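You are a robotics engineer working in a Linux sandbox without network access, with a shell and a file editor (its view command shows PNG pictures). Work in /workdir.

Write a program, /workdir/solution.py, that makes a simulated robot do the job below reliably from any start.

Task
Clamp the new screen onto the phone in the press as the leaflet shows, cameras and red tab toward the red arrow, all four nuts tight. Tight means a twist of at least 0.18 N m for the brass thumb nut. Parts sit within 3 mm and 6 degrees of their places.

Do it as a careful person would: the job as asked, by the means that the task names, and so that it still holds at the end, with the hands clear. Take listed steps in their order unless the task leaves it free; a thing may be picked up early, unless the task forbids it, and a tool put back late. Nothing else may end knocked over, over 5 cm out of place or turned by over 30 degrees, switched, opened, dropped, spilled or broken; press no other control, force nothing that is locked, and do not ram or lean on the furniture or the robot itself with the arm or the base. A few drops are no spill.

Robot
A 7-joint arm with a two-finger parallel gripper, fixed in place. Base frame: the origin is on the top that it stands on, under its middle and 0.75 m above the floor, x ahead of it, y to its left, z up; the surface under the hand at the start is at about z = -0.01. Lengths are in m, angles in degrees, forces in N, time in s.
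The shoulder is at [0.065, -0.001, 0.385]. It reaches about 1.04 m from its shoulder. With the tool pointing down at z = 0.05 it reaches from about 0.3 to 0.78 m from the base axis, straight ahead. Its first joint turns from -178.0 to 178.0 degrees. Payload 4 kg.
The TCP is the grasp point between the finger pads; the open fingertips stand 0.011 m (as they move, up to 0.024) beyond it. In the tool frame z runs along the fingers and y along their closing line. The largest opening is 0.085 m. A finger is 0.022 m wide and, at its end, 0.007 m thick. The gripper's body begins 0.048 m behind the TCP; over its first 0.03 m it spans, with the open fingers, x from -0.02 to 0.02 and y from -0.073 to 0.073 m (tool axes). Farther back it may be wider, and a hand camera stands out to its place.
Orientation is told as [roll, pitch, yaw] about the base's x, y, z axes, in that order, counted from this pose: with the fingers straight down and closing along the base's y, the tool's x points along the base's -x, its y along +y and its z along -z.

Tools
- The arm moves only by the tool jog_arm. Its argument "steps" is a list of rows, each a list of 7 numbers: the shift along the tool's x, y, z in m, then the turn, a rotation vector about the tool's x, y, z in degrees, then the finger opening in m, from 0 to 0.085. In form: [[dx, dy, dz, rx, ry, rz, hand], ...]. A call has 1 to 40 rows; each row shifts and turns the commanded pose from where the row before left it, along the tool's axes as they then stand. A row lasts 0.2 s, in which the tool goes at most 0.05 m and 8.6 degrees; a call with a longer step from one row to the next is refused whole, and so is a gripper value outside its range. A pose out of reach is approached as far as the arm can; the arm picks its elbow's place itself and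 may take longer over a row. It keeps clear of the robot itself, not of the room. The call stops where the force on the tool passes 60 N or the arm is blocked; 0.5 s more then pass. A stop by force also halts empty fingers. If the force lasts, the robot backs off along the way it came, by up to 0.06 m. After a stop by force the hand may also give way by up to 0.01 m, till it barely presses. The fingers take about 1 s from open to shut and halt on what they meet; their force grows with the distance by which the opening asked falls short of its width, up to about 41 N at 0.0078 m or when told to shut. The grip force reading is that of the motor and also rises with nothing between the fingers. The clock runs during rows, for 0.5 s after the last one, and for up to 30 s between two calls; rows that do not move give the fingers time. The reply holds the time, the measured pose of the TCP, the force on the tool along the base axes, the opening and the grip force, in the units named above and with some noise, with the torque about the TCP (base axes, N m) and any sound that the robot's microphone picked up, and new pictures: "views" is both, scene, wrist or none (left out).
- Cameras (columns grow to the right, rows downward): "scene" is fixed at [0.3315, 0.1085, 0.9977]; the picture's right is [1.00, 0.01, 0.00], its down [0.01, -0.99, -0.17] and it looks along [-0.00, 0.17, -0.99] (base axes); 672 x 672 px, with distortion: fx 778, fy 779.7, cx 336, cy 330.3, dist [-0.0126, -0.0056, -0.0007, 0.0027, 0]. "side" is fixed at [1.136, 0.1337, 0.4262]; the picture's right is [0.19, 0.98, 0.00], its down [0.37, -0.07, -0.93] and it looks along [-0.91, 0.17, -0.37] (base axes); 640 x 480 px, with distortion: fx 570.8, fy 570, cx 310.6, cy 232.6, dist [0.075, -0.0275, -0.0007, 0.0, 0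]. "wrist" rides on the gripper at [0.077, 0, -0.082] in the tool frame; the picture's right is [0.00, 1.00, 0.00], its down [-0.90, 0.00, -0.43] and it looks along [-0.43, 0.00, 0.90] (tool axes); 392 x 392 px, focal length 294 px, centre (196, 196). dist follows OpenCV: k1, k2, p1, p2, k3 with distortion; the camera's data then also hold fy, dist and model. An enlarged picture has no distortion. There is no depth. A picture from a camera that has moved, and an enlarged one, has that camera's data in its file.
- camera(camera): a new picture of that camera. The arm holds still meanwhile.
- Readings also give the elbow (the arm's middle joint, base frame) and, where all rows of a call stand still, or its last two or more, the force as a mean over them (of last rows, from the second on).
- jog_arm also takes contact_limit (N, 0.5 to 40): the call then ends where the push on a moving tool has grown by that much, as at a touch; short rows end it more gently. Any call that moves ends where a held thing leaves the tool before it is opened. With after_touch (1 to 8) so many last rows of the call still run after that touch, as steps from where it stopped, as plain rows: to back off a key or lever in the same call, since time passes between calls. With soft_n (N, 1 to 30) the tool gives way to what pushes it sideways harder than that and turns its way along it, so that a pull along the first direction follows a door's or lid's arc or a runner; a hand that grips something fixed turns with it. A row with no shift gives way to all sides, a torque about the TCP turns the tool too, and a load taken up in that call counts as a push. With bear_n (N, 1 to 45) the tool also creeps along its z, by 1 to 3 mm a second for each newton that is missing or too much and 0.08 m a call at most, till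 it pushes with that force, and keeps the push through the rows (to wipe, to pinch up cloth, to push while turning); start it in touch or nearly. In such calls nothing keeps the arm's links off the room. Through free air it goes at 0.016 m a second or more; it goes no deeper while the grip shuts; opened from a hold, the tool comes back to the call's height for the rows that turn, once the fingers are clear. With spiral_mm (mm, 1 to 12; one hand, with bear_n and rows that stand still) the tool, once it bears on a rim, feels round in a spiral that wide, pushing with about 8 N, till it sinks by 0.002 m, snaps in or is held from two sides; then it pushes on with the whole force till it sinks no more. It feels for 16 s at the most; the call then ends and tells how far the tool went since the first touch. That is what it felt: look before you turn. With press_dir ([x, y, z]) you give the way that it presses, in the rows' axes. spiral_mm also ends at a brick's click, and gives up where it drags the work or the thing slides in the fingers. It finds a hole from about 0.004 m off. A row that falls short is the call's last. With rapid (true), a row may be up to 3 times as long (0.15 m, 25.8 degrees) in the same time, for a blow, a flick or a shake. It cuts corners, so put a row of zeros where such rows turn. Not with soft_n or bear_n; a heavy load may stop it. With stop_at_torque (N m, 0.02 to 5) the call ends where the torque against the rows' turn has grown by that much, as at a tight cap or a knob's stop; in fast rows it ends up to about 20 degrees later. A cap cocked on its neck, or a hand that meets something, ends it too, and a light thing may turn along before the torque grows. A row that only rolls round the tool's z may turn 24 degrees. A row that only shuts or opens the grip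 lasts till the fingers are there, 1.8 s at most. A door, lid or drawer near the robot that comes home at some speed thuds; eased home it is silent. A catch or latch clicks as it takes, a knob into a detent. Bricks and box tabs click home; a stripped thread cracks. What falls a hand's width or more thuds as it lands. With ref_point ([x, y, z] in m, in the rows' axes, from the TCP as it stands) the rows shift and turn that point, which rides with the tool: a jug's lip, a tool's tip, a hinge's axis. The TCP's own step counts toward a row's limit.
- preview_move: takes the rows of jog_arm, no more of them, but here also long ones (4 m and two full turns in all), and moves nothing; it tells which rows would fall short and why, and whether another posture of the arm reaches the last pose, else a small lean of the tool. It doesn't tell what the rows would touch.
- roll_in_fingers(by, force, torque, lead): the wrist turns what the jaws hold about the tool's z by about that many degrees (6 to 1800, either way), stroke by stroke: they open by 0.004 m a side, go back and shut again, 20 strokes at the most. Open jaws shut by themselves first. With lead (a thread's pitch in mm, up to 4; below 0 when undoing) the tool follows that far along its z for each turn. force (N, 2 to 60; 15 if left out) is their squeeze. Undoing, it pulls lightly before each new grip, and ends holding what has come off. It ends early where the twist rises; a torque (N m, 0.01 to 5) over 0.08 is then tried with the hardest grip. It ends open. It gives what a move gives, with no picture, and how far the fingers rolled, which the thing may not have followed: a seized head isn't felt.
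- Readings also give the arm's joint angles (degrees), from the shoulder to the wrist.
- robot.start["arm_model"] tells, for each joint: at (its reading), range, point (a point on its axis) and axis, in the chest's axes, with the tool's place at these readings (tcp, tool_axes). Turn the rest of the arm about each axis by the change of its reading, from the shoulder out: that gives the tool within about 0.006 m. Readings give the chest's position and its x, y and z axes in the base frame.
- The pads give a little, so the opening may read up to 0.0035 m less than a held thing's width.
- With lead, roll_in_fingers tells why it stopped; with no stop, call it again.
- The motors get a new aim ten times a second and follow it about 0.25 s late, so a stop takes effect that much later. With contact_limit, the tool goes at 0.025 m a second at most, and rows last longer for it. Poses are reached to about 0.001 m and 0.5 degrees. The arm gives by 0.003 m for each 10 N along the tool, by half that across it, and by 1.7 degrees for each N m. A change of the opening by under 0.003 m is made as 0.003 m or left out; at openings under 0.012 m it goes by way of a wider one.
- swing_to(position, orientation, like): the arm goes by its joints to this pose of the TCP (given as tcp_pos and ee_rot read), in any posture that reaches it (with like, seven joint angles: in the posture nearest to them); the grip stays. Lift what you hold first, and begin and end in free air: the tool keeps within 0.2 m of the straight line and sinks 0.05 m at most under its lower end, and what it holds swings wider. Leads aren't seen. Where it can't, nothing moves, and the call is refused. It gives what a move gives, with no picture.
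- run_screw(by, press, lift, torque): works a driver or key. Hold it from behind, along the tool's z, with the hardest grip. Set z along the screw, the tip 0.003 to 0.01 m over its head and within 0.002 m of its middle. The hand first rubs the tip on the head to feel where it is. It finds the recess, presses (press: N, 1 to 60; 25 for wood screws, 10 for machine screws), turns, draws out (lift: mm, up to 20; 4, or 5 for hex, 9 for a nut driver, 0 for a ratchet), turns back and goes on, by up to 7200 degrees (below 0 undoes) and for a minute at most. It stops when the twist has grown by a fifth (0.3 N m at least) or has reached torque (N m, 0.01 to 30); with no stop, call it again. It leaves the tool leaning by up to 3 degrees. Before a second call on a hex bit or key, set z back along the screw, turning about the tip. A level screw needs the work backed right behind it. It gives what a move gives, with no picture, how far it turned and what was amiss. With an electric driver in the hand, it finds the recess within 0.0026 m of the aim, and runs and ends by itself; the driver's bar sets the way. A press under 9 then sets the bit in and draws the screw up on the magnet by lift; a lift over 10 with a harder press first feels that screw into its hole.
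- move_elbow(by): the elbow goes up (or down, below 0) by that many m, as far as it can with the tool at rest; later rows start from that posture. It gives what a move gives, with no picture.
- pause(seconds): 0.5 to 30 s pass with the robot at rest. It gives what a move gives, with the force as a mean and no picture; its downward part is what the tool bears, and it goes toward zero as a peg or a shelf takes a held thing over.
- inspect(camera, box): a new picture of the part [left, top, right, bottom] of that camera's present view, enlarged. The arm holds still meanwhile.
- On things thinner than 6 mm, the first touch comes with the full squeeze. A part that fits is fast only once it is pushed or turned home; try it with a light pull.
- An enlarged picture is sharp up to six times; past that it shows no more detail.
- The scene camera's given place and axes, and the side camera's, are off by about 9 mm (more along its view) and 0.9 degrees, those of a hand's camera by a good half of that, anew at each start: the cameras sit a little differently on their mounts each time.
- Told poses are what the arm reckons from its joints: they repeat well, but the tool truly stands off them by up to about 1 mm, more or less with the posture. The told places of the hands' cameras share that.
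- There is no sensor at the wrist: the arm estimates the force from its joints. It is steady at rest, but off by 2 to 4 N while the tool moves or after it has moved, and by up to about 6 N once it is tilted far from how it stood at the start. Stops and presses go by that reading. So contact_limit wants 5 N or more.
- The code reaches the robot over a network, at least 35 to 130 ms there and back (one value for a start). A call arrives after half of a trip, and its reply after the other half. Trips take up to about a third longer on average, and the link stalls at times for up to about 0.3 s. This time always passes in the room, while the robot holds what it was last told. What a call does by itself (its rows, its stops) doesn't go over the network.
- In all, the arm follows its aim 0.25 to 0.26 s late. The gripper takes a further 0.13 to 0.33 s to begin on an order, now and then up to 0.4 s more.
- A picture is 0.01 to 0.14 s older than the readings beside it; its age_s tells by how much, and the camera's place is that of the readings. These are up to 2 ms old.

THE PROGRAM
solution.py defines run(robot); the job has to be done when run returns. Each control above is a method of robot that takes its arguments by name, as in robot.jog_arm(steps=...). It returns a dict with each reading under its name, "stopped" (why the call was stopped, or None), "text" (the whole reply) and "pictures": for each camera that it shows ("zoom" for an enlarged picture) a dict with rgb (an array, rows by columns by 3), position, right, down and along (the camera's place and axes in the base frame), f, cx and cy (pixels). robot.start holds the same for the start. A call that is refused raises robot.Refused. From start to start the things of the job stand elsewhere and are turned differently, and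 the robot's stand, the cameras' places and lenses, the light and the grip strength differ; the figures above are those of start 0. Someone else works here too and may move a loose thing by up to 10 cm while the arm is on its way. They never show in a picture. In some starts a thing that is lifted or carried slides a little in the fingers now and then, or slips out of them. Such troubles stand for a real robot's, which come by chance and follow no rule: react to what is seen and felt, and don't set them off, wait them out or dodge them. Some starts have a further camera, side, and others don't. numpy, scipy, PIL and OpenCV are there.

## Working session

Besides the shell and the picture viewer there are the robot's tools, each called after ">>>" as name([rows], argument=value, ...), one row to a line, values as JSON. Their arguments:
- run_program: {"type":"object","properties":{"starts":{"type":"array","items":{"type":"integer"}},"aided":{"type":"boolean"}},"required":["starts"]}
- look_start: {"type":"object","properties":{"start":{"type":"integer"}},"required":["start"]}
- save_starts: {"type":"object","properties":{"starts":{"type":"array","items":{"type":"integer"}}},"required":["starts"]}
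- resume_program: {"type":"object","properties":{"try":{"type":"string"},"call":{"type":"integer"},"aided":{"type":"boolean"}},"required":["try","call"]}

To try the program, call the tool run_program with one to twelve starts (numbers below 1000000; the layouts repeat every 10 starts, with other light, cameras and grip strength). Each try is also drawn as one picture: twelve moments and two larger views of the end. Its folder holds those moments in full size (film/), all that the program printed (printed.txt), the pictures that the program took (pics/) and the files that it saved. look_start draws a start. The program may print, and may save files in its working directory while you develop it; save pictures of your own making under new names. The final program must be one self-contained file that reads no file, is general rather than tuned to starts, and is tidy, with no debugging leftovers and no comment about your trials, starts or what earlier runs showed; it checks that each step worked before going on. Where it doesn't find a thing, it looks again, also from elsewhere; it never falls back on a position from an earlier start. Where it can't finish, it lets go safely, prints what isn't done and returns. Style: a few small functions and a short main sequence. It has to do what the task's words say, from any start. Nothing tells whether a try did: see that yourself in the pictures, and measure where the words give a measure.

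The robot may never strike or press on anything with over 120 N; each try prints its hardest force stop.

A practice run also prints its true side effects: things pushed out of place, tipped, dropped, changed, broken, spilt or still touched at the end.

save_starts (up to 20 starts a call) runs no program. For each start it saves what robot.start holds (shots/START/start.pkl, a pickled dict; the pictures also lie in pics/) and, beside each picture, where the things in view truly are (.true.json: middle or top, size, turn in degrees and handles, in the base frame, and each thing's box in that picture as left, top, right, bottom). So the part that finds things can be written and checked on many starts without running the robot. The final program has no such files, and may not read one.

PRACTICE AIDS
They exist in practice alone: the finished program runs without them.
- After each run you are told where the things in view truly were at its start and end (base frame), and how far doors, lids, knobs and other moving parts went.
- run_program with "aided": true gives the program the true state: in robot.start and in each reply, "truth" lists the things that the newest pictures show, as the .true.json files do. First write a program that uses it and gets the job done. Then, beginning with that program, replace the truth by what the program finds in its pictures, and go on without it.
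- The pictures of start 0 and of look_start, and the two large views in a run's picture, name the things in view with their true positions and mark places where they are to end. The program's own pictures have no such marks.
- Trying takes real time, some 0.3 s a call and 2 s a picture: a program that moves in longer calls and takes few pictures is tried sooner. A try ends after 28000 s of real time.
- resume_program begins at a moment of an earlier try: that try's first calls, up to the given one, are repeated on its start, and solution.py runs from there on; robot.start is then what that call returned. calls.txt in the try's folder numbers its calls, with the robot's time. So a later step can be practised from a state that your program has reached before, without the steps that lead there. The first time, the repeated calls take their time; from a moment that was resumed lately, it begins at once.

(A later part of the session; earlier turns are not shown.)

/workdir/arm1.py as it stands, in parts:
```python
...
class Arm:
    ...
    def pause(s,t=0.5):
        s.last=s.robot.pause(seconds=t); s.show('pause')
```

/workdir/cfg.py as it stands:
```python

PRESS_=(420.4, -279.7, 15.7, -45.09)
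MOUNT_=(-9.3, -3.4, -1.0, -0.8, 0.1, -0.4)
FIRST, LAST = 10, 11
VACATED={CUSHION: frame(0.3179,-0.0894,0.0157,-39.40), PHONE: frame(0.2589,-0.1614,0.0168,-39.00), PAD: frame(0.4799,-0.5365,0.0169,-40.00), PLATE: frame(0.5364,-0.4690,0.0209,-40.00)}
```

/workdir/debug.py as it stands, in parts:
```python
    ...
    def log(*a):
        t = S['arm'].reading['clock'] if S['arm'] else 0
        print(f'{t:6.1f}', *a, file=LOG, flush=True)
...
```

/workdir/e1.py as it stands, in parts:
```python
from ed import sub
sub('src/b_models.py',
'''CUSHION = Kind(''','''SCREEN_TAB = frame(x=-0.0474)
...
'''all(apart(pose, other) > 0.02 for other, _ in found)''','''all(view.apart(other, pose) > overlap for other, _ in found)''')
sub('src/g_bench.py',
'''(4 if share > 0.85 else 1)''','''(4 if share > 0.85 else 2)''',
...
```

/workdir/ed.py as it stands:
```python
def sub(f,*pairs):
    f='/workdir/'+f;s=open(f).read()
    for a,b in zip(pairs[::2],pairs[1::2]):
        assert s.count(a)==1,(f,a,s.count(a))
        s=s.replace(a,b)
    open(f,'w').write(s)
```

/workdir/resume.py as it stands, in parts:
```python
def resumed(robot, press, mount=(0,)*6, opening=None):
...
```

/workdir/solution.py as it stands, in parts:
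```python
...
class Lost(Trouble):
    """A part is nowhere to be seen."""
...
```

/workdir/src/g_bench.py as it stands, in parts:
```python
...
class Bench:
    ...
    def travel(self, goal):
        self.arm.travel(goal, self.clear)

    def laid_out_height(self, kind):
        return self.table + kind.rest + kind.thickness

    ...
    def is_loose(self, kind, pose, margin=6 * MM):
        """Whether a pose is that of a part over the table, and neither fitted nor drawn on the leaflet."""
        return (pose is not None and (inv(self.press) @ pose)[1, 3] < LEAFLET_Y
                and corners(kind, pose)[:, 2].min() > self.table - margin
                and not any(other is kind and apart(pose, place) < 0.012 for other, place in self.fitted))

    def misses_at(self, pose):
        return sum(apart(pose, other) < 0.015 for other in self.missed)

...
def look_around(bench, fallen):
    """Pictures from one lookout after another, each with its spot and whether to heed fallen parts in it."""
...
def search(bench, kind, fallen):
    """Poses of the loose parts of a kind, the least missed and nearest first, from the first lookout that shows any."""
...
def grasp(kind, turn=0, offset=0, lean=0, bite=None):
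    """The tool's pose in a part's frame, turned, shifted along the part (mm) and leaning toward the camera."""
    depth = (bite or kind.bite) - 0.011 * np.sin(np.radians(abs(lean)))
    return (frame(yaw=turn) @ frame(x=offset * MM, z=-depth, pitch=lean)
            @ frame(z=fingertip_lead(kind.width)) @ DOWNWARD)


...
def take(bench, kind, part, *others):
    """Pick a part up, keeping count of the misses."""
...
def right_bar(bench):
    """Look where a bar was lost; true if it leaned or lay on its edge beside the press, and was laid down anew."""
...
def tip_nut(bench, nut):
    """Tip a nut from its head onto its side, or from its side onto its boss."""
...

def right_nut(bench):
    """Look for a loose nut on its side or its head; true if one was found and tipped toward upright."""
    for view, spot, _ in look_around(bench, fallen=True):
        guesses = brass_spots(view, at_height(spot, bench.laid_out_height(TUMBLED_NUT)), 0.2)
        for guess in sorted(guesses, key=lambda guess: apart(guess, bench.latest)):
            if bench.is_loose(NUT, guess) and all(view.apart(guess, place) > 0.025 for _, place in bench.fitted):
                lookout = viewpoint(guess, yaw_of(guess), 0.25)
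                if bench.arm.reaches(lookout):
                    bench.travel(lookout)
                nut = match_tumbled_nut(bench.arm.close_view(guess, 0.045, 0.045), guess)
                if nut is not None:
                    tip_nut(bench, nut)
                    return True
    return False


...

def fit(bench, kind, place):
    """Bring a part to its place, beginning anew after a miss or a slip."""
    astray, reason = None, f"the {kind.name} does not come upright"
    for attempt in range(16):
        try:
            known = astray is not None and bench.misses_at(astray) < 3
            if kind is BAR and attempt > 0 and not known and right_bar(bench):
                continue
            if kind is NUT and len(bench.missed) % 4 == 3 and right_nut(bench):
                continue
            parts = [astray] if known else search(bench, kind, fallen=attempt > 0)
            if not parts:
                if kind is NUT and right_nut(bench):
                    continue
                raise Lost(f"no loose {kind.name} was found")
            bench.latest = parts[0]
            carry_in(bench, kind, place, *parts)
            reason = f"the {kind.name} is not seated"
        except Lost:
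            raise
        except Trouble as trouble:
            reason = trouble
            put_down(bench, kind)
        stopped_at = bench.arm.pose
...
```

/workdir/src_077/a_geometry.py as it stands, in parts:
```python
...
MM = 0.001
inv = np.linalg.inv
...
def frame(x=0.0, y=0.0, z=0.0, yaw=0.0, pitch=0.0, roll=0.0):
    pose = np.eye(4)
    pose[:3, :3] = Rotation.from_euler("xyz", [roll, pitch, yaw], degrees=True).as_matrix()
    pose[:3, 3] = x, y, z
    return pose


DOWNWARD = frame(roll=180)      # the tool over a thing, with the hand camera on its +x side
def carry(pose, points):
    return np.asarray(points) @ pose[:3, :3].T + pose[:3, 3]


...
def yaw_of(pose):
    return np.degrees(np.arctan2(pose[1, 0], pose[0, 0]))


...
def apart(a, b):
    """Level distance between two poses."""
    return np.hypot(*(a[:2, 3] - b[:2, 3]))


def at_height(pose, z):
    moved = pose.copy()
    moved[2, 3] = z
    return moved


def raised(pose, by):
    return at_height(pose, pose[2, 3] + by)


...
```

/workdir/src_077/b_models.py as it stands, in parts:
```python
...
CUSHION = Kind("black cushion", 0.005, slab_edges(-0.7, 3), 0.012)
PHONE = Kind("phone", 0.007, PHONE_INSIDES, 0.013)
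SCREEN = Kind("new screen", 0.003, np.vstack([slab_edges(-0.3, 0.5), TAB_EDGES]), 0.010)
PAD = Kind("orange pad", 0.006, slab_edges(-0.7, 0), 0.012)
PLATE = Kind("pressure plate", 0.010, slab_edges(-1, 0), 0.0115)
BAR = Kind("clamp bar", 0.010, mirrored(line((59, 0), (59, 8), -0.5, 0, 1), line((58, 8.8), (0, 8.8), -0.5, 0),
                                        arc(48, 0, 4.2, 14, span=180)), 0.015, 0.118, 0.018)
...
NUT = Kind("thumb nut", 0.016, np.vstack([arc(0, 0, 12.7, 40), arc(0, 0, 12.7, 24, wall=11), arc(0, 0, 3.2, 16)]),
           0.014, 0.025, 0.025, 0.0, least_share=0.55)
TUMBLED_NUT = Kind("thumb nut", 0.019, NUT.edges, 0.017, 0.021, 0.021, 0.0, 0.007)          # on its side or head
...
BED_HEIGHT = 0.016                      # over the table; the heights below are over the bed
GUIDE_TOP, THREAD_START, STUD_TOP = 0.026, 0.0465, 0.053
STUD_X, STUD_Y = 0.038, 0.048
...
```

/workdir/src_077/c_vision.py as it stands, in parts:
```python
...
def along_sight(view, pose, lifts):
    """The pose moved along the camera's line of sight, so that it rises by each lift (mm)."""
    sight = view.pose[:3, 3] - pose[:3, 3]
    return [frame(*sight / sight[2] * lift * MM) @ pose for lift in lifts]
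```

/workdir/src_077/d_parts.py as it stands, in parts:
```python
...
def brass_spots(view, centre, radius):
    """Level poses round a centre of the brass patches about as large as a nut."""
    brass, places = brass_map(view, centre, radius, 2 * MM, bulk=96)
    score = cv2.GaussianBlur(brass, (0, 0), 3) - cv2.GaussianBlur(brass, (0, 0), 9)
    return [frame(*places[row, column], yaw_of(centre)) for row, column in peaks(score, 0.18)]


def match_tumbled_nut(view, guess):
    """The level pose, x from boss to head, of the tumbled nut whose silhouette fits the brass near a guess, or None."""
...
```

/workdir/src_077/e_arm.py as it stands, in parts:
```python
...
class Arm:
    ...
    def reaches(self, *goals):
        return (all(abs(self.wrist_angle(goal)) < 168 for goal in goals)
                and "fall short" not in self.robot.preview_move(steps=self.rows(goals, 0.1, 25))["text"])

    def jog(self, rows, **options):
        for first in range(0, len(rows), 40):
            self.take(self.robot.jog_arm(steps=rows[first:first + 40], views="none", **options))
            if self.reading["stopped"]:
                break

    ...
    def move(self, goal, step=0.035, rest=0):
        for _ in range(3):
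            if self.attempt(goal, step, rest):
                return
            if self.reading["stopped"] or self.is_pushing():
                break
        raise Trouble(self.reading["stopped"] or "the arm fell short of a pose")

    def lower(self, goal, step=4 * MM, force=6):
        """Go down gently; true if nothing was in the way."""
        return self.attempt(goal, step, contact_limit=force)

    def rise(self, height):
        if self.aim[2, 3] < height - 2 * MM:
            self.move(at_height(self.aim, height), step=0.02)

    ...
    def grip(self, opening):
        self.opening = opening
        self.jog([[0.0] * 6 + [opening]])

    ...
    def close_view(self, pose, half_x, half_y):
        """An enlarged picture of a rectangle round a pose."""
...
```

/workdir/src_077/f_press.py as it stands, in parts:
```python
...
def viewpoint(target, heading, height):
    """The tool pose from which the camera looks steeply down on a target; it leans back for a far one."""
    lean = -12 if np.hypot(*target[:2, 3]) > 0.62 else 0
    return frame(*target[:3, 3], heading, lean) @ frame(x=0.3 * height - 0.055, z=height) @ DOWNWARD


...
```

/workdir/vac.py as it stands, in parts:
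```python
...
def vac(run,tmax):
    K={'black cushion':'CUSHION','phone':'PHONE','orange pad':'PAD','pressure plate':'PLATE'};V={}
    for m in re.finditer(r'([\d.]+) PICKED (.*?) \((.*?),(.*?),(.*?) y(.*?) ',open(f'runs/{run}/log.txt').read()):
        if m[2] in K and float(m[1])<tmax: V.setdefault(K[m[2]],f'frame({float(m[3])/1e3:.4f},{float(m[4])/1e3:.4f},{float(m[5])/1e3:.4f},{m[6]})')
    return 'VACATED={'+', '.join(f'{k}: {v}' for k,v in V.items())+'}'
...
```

```bash
cd /workdir && cat > inject6.py <<'E'


# ================= DEV: drop the last nut over the press, again and again =================
def _nuts(arm):
    t = arm.robot.camera(camera='scene').get('truth') or []
    t = t['things'] if isinstance(t, dict) else t
    return [x for x in t if 'nut' in x['name']]

def run(robot):
    import random
    arm, bench = resumed(robot, PRESS_, MOUNT_)
    press = bench.press
    plan, h = [], 0
    for kind in (CUSHION, PHONE, SCREEN, PAD, PLATE):
        h += kind.thickness
        plan.append((kind, press @ frame(z=h)))
    plan += [(BAR, press @ frame(x=x, z=h + .01, yaw=90)) for x in (STUD_X, -STUD_X)]
    plan += [(NUT, press @ frame(x, s * STUD_Y, THREAD_START + NUT.thickness)) for s in (1, -1) for x in (s * STUD_X, -s * STUD_X)]
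    bench.fitted = plan[:10]
    bench.vacated = VACATED
    place = plan[10][1]
    R = random.Random(SEED)
    fit(bench, NUT, place)
    for i in range(ROUNDS):
        bench.fitted = plan[:10]
        arm.opening = 0.036
        way = grasp(NUT)
        bench.travel(raised(place @ way, 0.02)); arm.lower(place @ way); arm.grip(0)
        over = at_height(place, press[2, 3] + STUD_TOP + 0.018 + NUT.thickness) @ way
        arm.move(over, step=0.01)
        src = at_height(press @ frame(R.uniform(-.12, .1), R.choice([.13, .13, -.13])) @ DOWNWARD, over[2, 3])
        aim = at_height(press @ frame(R.choice([-1, 1]) * STUD_X, R.choice([-1, 1]) * STUD_Y) @ DOWNWARD, over[2, 3])
        arm.move(src)
        rows = arm.rows([aim], 0.035); k = R.randint(max(0, len(rows) - 5), max(0, len(rows) - 3))
        arm.jog([r[:6] + [0.030 if j >= k else 0] for j, r in enumerate(rows)])
        arm.aim, arm.opening = arm.pose, 0.04
        arm.rise(0.2)
        stopped = arm.pose
        bench.travel(viewpoint(press @ frame(x=0.22), yaw_of(press), 0.29))
        _log('LANDED', i, [(np.round(carry(inv(press), x['centre']) * 1e3).astype(int).tolist(), x['tilt']) for x in _nuts(arm) if x['centre'][2] < press[2, 3] + .046 or x['tilt'] > 5])
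        arm.take(arm.robot.pause(seconds=0.5)); _log('MARK')
        bench.latest = stopped; bench.missed, bench.felt = [], []
        try: fit(bench, NUT, place)
        except Trouble as e:
            print('failed in round', i, e); return
    print('done')
E
cat > ri.sh <<'E'
#!/bin/sh
# ri.sh RUN SEED ROUNDS
cd /workdir; T=$(grep TURNED runs/$1/log.txt | sed -n 3p | awk '{print $1}'); ./cfg.sh $1; echo "SEED, ROUNDS = $2, $3" >> cfg.py; python3 vac.py $1 $T >> cfg.py
./build.sh resume.py cfg.py inject6.py debug.py; awk -v t=$T '$2>=t-0.2 && $2<t+1' runs/$1/calls.txt
E
chmod +x ri.sh; python3 - <<'E'
from ed import sub
sub('src/g_bench.py', '''def right_nut(bench):
    """Look for a loose nut on its side or its head; true if one was found and tipped toward upright."""
    for view, spot, _ in look_around(bench, fallen=True):
        guesses = brass_spots(view, at_height(spot, bench.laid_out_height(TUMBLED_NUT)), 0.2)
        for guess in sorted(guesses, key=lambda guess: apart(guess, bench.latest)):
            if bench.is_loose(NUT, guess) and all(view.apart(guess, place) > 0.025 for _, place in bench.fitted):
                lookout = viewpoint(guess, yaw_of(guess), 0.25)
                if bench.arm.reaches(lookout):
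                    bench.travel(lookout)
                nut = match_tumbled_nut(bench.arm.close_view(guess, 0.045, 0.045), guess)
                if nut is not None:
                    tip_nut(bench, nut)
                    return True
    return False
''','''def supported(bench, view, pose):
    """A pose seen as if on the table, brought up its line of sight if the pressure plate or the bed lies there."""
    for half_sizes, height in (((0.062, 0.029), STACK_TOP), ((0.09, 0.064), 0)):
        lifted, = along_sight(view, pose, [(BED_HEIGHT + height) / MM])
        if np.all(np.abs(inv(bench.press) @ lifted)[:2, 3] < half_sizes):
            return lifted
    return pose


def find_tumbled_nut(bench):
    """The pose of the loose nut, on its side or its head, that lies nearest to the latest mishap, or None."""
    arm = bench.arm
    for view, spot, _ in look_around(bench, fallen=True):
        for guess in sorted(brass_spots(view, at_height(spot, bench.laid_out_height(TUMBLED_NUT)), 0.2),
                            key=lambda guess: apart(guess, bench.latest)):
            guess = supported(bench, view, guess)
            if bench.is_loose(NUT, guess) and all(
                    view.apart(guess, place) > 0.02 for kind, place in bench.fitted if kind is NUT):
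                lookout = viewpoint(guess, yaw_of(guess), 0.25)
                if arm.reaches(lookout):
                    bench.travel(lookout)
                nut = match_tumbled_nut(arm.close_view(guess, 0.045, 0.045), guess)
                if nut is not None:
                    return nut
    return None


def right_nut(bench):
    """True if a tumbled nut was found and tipped toward upright."""
    nut = find_tumbled_nut(bench)
    if nut is not None:
        tip_nut(bench, nut)
    return nut is not None
''')
sub('src/b_models.py','GUIDE_TOP, THREAD_START, STUD_TOP = 0.026, 0.0465, 0.053','GUIDE_TOP, STACK_TOP, THREAD_START, STUD_TOP = 0.026, 0.031, 0.0465, 0.053')
E
./ri.sh 078_start102 1 6
```

```text
1406 solution.py
302 829.3 s jog_arm
303 829.4 s preview_move
```

>>> resume_program(try="078_start102", call=302, aided=true)

```text
start 102: the program ran to its end; ended at 993 s after 161 calls; force stops 0; side effects: none; picture: runs/080_start102/film.png
truly, at the start (base frame, m): black rubber cushion middle [0.158, 0.39, 0.003], turned 1.0 degrees; screenless phone middle [0.159, 0.298, 0.004], turned 1.0 degrees; new screen middle [0.161, 0.21, 0.002], turned 1.0 degrees; orange silicone pad middle [0.582, 0.208, 0.003], turned 9.0 degrees; pressure plate middle [0.568, 0.295, 0.005], turned 9.0 degrees; red clamp bar middle [0.556, 0.374, 0.005], turned 9.0 degrees; red clamp bar middle [0.548, 0.427, 0.005], turned 9.0 degrees; brass thumb nut middle [0.172, 0.506, -0.002], turned 42.0 degrees; brass thumb nut middle [0.304, 0.225, -0.002], turned -69.0 degrees; brass thumb nut middle [0.436, 0.253, -0.002], turned 76.0 degrees; brass thumb nut middle [0.356, 0.205, -0.002], turned -60.0 degrees; screen press leaflet middle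 [0.433, 0.589, 0.123], turned 0.0 degrees; grey phone mat middle [0.159, 0.3, -0.005], turned 1.0 degrees
truly, at the end (base frame, m): black rubber cushion middle [0.345, 0.35, 0.008], turned 0.0 degrees; screenless phone middle [0.345, 0.35, 0.014], turned 0.0 degrees; new screen middle [0.345, 0.35, 0.019], turned 0.0 degrees; orange silicone pad middle [0.344, 0.35, 0.024], turned 0.0 degrees; pressure plate middle [0.345, 0.35, 0.031], turned 0.0 degrees; red clamp bar middle [0.382, 0.351, 0.042], turned 90.0 degrees; red clamp bar middle [0.307, 0.35, 0.041], turned 90.0 degrees; brass thumb nut middle [0.389, 0.403, 0.071], turned 63.0 degrees; brass thumb nut middle [0.383, 0.398, 0.055], turned -68.0 degrees; brass thumb nut middle [0.307, 0.398, 0.055], turned 157.0 degrees; brass thumb nut middle [0.307, 0.302, 0.054], turned 106.0 degrees; grey phone mat middle [0.159, 0.3, -0.005], turned 1.0 degrees; screen press leaflet middle [0.433, 0.589, 0.123], turned 0.0 degrees
truly, parts that move: teal mailer left inner wall turns from 90 (shut) to 0 (open) degrees: 0 at the start, 0 to 0 on the way, 0 at the end
failed in round 1 no loose thumb nut was found
```

```bash
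cd /workdir; grep -E 'LANDED|brass|match|no reach|!!|PICKED|tipping|FOUND' runs/080_start102/log.txt | cut -c1-200
```

```text
 831.6 FOUND thumb nut (171.5,505.0,5.7 y-0.05 t0.00)
 840.4 PICKED thumb nut (172.0,505.6,5.3 y-0.00 t0.32) hold [-0.3 -0.  10.1] [0. 0. 0.]
 866.0 LANDED 0 [([-16, 22, 39], 1)]
 880.9 FOUND thumb nut (329.9,371.0,54.1 y-0.05 t0.00)
 890.5 PICKED thumb nut (329.8,371.3,53.3 y-15.00 t0.20) hold [ 0. -0. 17.] [ 0. -0.  0.]
 913.3 LANDED 1 []
 953.8 FOUND thumb nut
 957.7   brass (286.1,300.0,8.8 y-0.05 t0.00) (284.2,410.0,8.8 y-0.05 t0.00) (274.2,418.0,8.8 y-0.05 t0.00) (366.2,425.9,8.8 y-0.05 t0.00)
 959.1   brass (288.8,309.9,8.8 y-0.05 t0.00) (288.9,419.9,8.8 y-0.05 t0.00) (374.9,419.9,8.8 y-0.05 t0.00)
 961.4   brass (290.7,283.9,8.8 y-0.05 t0.00) (282.8,386.0,8.8 y-0.05 t0.00) (370.8,389.9,8.8 y-0.05 t0.00)
 963.5   brass
 966.7   brass
 969.0   brass (288.1,294.0,8.8 y-0.05 t0.00) (284.2,406.0,8.8 y-0.05 t0.00) (366.2,417.9,8.8 y-0.05 t0.00)
 970.4   brass (286.8,308.0,8.8 y-0.05 t0.00) (290.9,411.9,8.8 y-0.05 t0.00) (278.9,420.0,8.8 y-0.05 t0.00) (372.9,419.9,8.8 y-0.05 t0.00)
 973.5   brass (296.7,273.9,8.8 y-0.05 t0.00) (376.8,379.9,8.8 y-0.05 t0.00) (290.8,385.9,8.8 y-0.05 t0.00)
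 976.5   brass (364.9,409.9,8.8 y-0.05 t0.00)
 979.7   brass (314.7,279.9,8.8 y-0.05 t0.00)
 982.4   brass (288.1,308.0,8.8 y-0.05 t0.00) (288.2,420.0,8.8 y-0.05 t0.00) (370.2,421.9,8.8 y-0.05 t0.00) (370.2,443.9,8.8 y-0.05 t0.00)
 983.8   brass (292.8,315.9,8.8 y-0.05 t0.00) (298.9,419.9,8.8 y-0.05 t0.00) (376.9,419.9,8.8 y-0.05 t0.00)
 986.9   brass (286.7,284.0,8.8 y-0.05 t0.00) (282.8,400.0,8.8 y-0.05 t0.00) (376.8,403.9,8.8 y-0.05 t0.00)
 989.7   brass (364.9,413.9,8.8 y-0.05 t0.00)
 992.8   brass (314.9,413.9,8.8 y-0.05 t0.00)
```

```bash
cd /workdir && python3 - <<'E'
from ed import sub
sub('inject6.py', "aim = at_height(press @ frame(R.choice([-1, 1]) * STUD_X, R.choice([-1, 1]) * STUD_Y) @ DOWNWARD, over[2, 3])", "aim = at_height(place @ DOWNWARD, over[2, 3])",
"R.choice([.13, .13, -.13])", "R.choice([.13, -.13])","if x['centre'][2] < press[2, 3] + .046 or x['tilt'] > 5","if abs(x['centre'][2] - press[2, 3] - .0492) > .002 or x['tilt'] > 5",
"R = random.Random(SEED)","R = random.Random(int(arm.reading['width'] * 1e4) + int(__import__('time').time()))")
E
./ri.sh 078_start102 1 10
```

```text
1406 solution.py
302 829.3 s jog_arm
303 829.4 s preview_move
```

>>> resume_program(try="078_start102", call=302, aided=true)

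```text
start 102: the program ran to its end; ended at 2389 s after 1181 calls; force stops 0; side effects: none; picture: runs/081_start102/film.png
truly, at the start (base frame, m): black rubber cushion middle [0.158, 0.39, 0.003], turned 1.0 degrees; screenless phone middle [0.159, 0.298, 0.004], turned 1.0 degrees; new screen middle [0.161, 0.21, 0.002], turned 1.0 degrees; orange silicone pad middle [0.582, 0.208, 0.003], turned 9.0 degrees; pressure plate middle [0.568, 0.295, 0.005], turned 9.0 degrees; red clamp bar middle [0.556, 0.374, 0.005], turned 9.0 degrees; red clamp bar middle [0.548, 0.427, 0.005], turned 9.0 degrees; brass thumb nut middle [0.172, 0.506, -0.002], turned 42.0 degrees; brass thumb nut middle [0.304, 0.225, -0.002], turned -69.0 degrees; brass thumb nut middle [0.436, 0.253, -0.002], turned 76.0 degrees; brass thumb nut middle [0.356, 0.205, -0.002], turned -60.0 degrees; screen press leaflet middle [0.433, 0.589, 0.123], turned 0.0 degrees; grey phone mat middle [0.159, 0.3, -0.005], turned 1.0 degrees
truly, at the end (base frame, m): black rubber cushion middle [0.345, 0.35, 0.008], turned 0.0 degrees; screenless phone middle [0.345, 0.35, 0.014], turned 0.0 degrees; new screen middle [0.345, 0.35, 0.019], turned 0.0 degrees; orange silicone pad middle [0.344, 0.35, 0.023], turned 0.0 degrees; pressure plate middle [0.345, 0.35, 0.031], turned 0.0 degrees; red clamp bar middle [0.384, 0.351, 0.042], turned 90.0 degrees; red clamp bar middle [0.307, 0.35, 0.041], turned 91.0 degrees; brass thumb nut middle [0.32, 0.41, 0.014], turned 134.0 degrees; brass thumb nut middle [0.383, 0.398, 0.055], turned -75.0 degrees; brass thumb nut middle [0.307, 0.398, 0.055], turned 157.0 degrees; brass thumb nut middle [0.307, 0.302, 0.054], turned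 116.0 degrees; screen press leaflet middle [0.433, 0.591, 0.123], turned 0.0 degrees; grey phone mat middle [0.159, 0.3, -0.005], turned 1.0 degrees; grey press parts mat middle [0.566, 0.311, -0.005], turned 9.0 degrees
truly, parts that move: teal mailer left inner wall turns from 90 (shut) to 0 (open) degrees: 0 at the start, 0 to 0 on the way, 0 at the end
failed in round 2 the thumb nut is out of reach
```

```bash
cd /workdir; grep -E 'LANDED|match|!!|PICKED|FOUND|INPLACE' runs/081_start102/log.txt | grep -vE 'carry_in|NOT IN|tip_nut'| cut -c1-150
```

```text
 831.6 FOUND thumb nut (171.5,505.1,5.7 y-0.05 t0.00)
 840.4 PICKED thumb nut (172.0,505.0,6.4 y-0.00 t0.22) hold [-0.7 -0.  10.1] [0. 0. 0.]
 850.4 INPLACE thumb nut [ 0.3 -0.2 -0. ] [ 0.  0. -0.]
 863.9 LANDED 0 [([136, -103, -4], 90)]
 880.7 FOUND thumb nut (476.6,278.1,50.6 y0.49 t14.13)
 890.5 !! pick_up the thumb nut is not where it was seen
 943.5 FOUND thumb nut
 948.5   match (488.7,250.4,8.8 y-0.05 t0.00) (481.2,246.9,8.8 y-70.05 t0.00)
 956.6 PICKED thumb nut (481.4,247.0,9.1 y-70.00 t0.14) hold [-0.  -0.2  7.3] [ 0. -0. 90.]
 992.0 !! TIPPED (481.2,246.9,8.8 y-70.05 t0.00)
 998.1 FOUND thumb nut (580.0,196.9,6.5 y-0.05 t0.00)
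1007.8 PICKED thumb nut (579.7,197.9,7.0 y-0.20 t0.00) hold [-0.4 -0.  10.1] [0. 0. 0.]
1018.1 INPLACE thumb nut [ 0.4 -0.   0.1] [ 0.  0. -0.]
1031.7 LANDED 1 [([16, 26, 41], 26)]
1047.5 FOUND thumb nut (350.9,382.7,22.3 y1.78 t11.31)
1047.5 !! pick_up the thumb nut is out of reach
1052.0 FOUND thumb nut (358.5,372.8,54.3 y-0.05 t26.33)
1066.1 !! pick_up the fingers missed the thumb nut
1126.2 FOUND thumb nut
1130.9   match (381.4,470.4,8.8 y-0.05 t0.00) (380.4,470.9,8.8 y109.95 t0.00)
1139.0 PICKED thumb nut (380.6,471.0,9.4 y109.90 t0.20) hold [-0.  -0.1 17.9] [ -0.   0. -90.]
1169.2 !! TIPPED (380.4,470.9,8.8 y109.95 t0.00)
1173.9 FOUND thumb nut (580.2,196.9,6.5 y-0.05 t0.00)
1182.3 PICKED thumb nut (580.7,197.5,7.6 y0.30 t0.00) hold [-0.2 -0.  10.1] [0. 0. 0.]
1192.1 INPLACE thumb nut [ 0.2 -0.1 -0. ] [0. 0. 0.]
1206.0 LANDED 2 [([-25, 60, 8], 180)]
1264.8 FOUND thumb nut
1271.5   match (325.8,406.7,24.8 y-0.05 t0.00) (322.3,409.2,24.8 y169.95 t0.00)
1271.5 !! pick_up the thumb nut is out of reach
1366.3 FOUND thumb nut
1370.1   match (325.3,411.1,24.8 y-0.05 t0.00) (321.8,408.1,24.8 y139.95 t0.00)
1370.1 !! pick_up the thumb nut is out of reach
1467.5 FOUND thumb nut
1471.4   match (325.3,409.5,24.8 y-0.05 t0.00) (321.8,408.5,24.8 y139.95 t0.00)
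1471.4 !! pick_up the thumb nut is out of reach
1474.0   match (325.5,409.4,24.8 y-0.05 t0.00) (322.0,407.9,24.8 y139.95 t0.00)
1474.0 !! pick_up the thumb nut is out of reach
1578.4 FOUND thumb nut
1582.4   match (325.3,409.2,24.8 y-0.05 t0.00) (321.8,408.2,24.8 y139.95 t0.00)
1582.4 !! pick_up the thumb nut is out of reach
1681.4 FOUND thumb nut
1685.2   match (323.1,409.7,24.8 y-0.05 t0.00) (321.6,408.2,24.8 y139.95 t0.00)
1685.2 !! pick_up the thumb nut is out of reach
1779.5 FOUND thumb nut
1783.3   match (324.5,409.7,24.8 y-0.05 t0.00) (322.0,409.2,24.8 y169.95 t0.00)
1783.3 !! pick_up the thumb nut is out of reach
1785.9   match (324.4,409.4,24.8 y-0.05 t0.00) (321.9,407.9,24.8 y139.95 t0.00)
1785.9 !! pick_up the thumb nut is out of reach
1878.5 FOUND thumb nut
1882.5   match (325.3,409.3,24.8 y-0.05 t0.00) (321.8,408.3,24.8 y139.95 t0.00)
1882.5 !! pick_up the thumb nut is out of reach
1975.3 FOUND thumb nut
1979.2   match (325.7,409.7,24.8 y-0.05 t0.00) (322.2,408.2,24.8 y139.95 t0.00)
1979.2 !! pick_up the thumb nut is out of reach
2080.3 FOUND thumb nut
2084.2   match (323.5,409.6,24.8 y-0.05 t0.00) (322.0,408.1,24.8 y139.95 t0.00)
2084.2 !! pick_up the thumb nut is out of reach
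2086.8   match (325.8,409.5,24.8 y-0.05 t0.00) (321.8,408.0,24.8 y139.95 t0.00)
2086.8 !! pick_up the thumb nut is out of reach
2180.2 FOUND thumb nut
2184.0   match (324.0,409.4,24.8 y-0.05 t0.00) (322.0,407.9,24.8 y139.95 t0.00)
2184.0 !! pick_up the thumb nut is out of reach
2284.6 FOUND thumb nut
2288.4   match (325.6,409.3,24.8 y-0.05 t0.00) (321.6,407.8,24.8 y139.95 t0.00)
2288.4 !! pick_up the thumb nut is out of reach
2382.7 FOUND thumb nut
2386.6   match (323.7,409.4,24.8 y-0.05 t0.00) (321.7,407.9,24.8 y139.95 t0.00)
2386.6 !! pick_up the thumb nut is out of reach
2389.2   match (324.1,409.7,24.8 y-0.05 t0.00) (322.1,409.2,24.8 y169.95 t0.00)
2389.2 !! pick_up the thumb nut is out of reach
```

```bash
cd /workdir && python3 - <<'E'
from ed import sub
sub('src/g_bench.py', '''def fit(bench, kind, place):
''','''def find_next(bench, kind, astray, retrying):
    """The poses of the parts to go for; none if a tumbled one has just been turned and has to be sought anew."""
    if astray is not None and bench.misses_at(astray) < 3:
        return [astray]
    if kind is BAR and retrying and right_bar(bench):
        return []
    if kind is NUT and len(bench.missed) % 4 == 3 and right_nut(bench):
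        return []
    parts = search(bench, kind, fallen=retrying)
    if parts or kind is NUT and right_nut(bench):
        return parts
    raise Lost(f"no loose {kind.name} was found")


def fit(bench, kind, place):
''','''            known = astray is not None and bench.misses_at(astray) < 3
            if kind is BAR and attempt > 0 and not known and right_bar(bench):
                continue
            if kind is NUT and len(bench.missed) % 4 == 3 and right_nut(bench):
                continue
            parts = [astray] if known else search(bench, kind, fallen=attempt > 0)
            if not parts:
                if kind is NUT and right_nut(bench):
                    continue
                raise Lost(f"no loose {kind.name} was found")
''','''            parts, astray = find_next(bench, kind, astray, retrying=attempt > 0), None
            if not parts:
                continue
''')
E
awk 'length>120 {print FILENAME": "FNR}' src/*.py; ./build.sh; python3 - <<'E'
import ast,re,collections
s=open('/workdir/solution.py').read();t=ast.parse(s)
names=[n.name for n in ast.walk(t) if isinstance(n,(ast.FunctionDef,ast.ClassDef))]+[x.id for n in t.body if isinstance(n,ast.Assign) for tt in n.targets for x in ast.walk(tt) if isinstance(x,ast.Name)]
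print('unused:',[n for n in names if len(re.findall(r'\b'+n+r'\b',s))<2])
print(sorted([(n.end_lineno-n.lineno+1,n.name) for n in ast.walk(t) if isinstance(n,ast.FunctionDef)])[-6:])
E
cp -r src src_082; ./build.sh debug.py
```

```text
1283 solution.py
unused: ['run']
[(22, 'locate'), (23, 'fit'), (23, 'fit_outline'), (25, 'find_edges'), (26, 'assemble'), (28, 'looks_like')]
1349 solution.py
```

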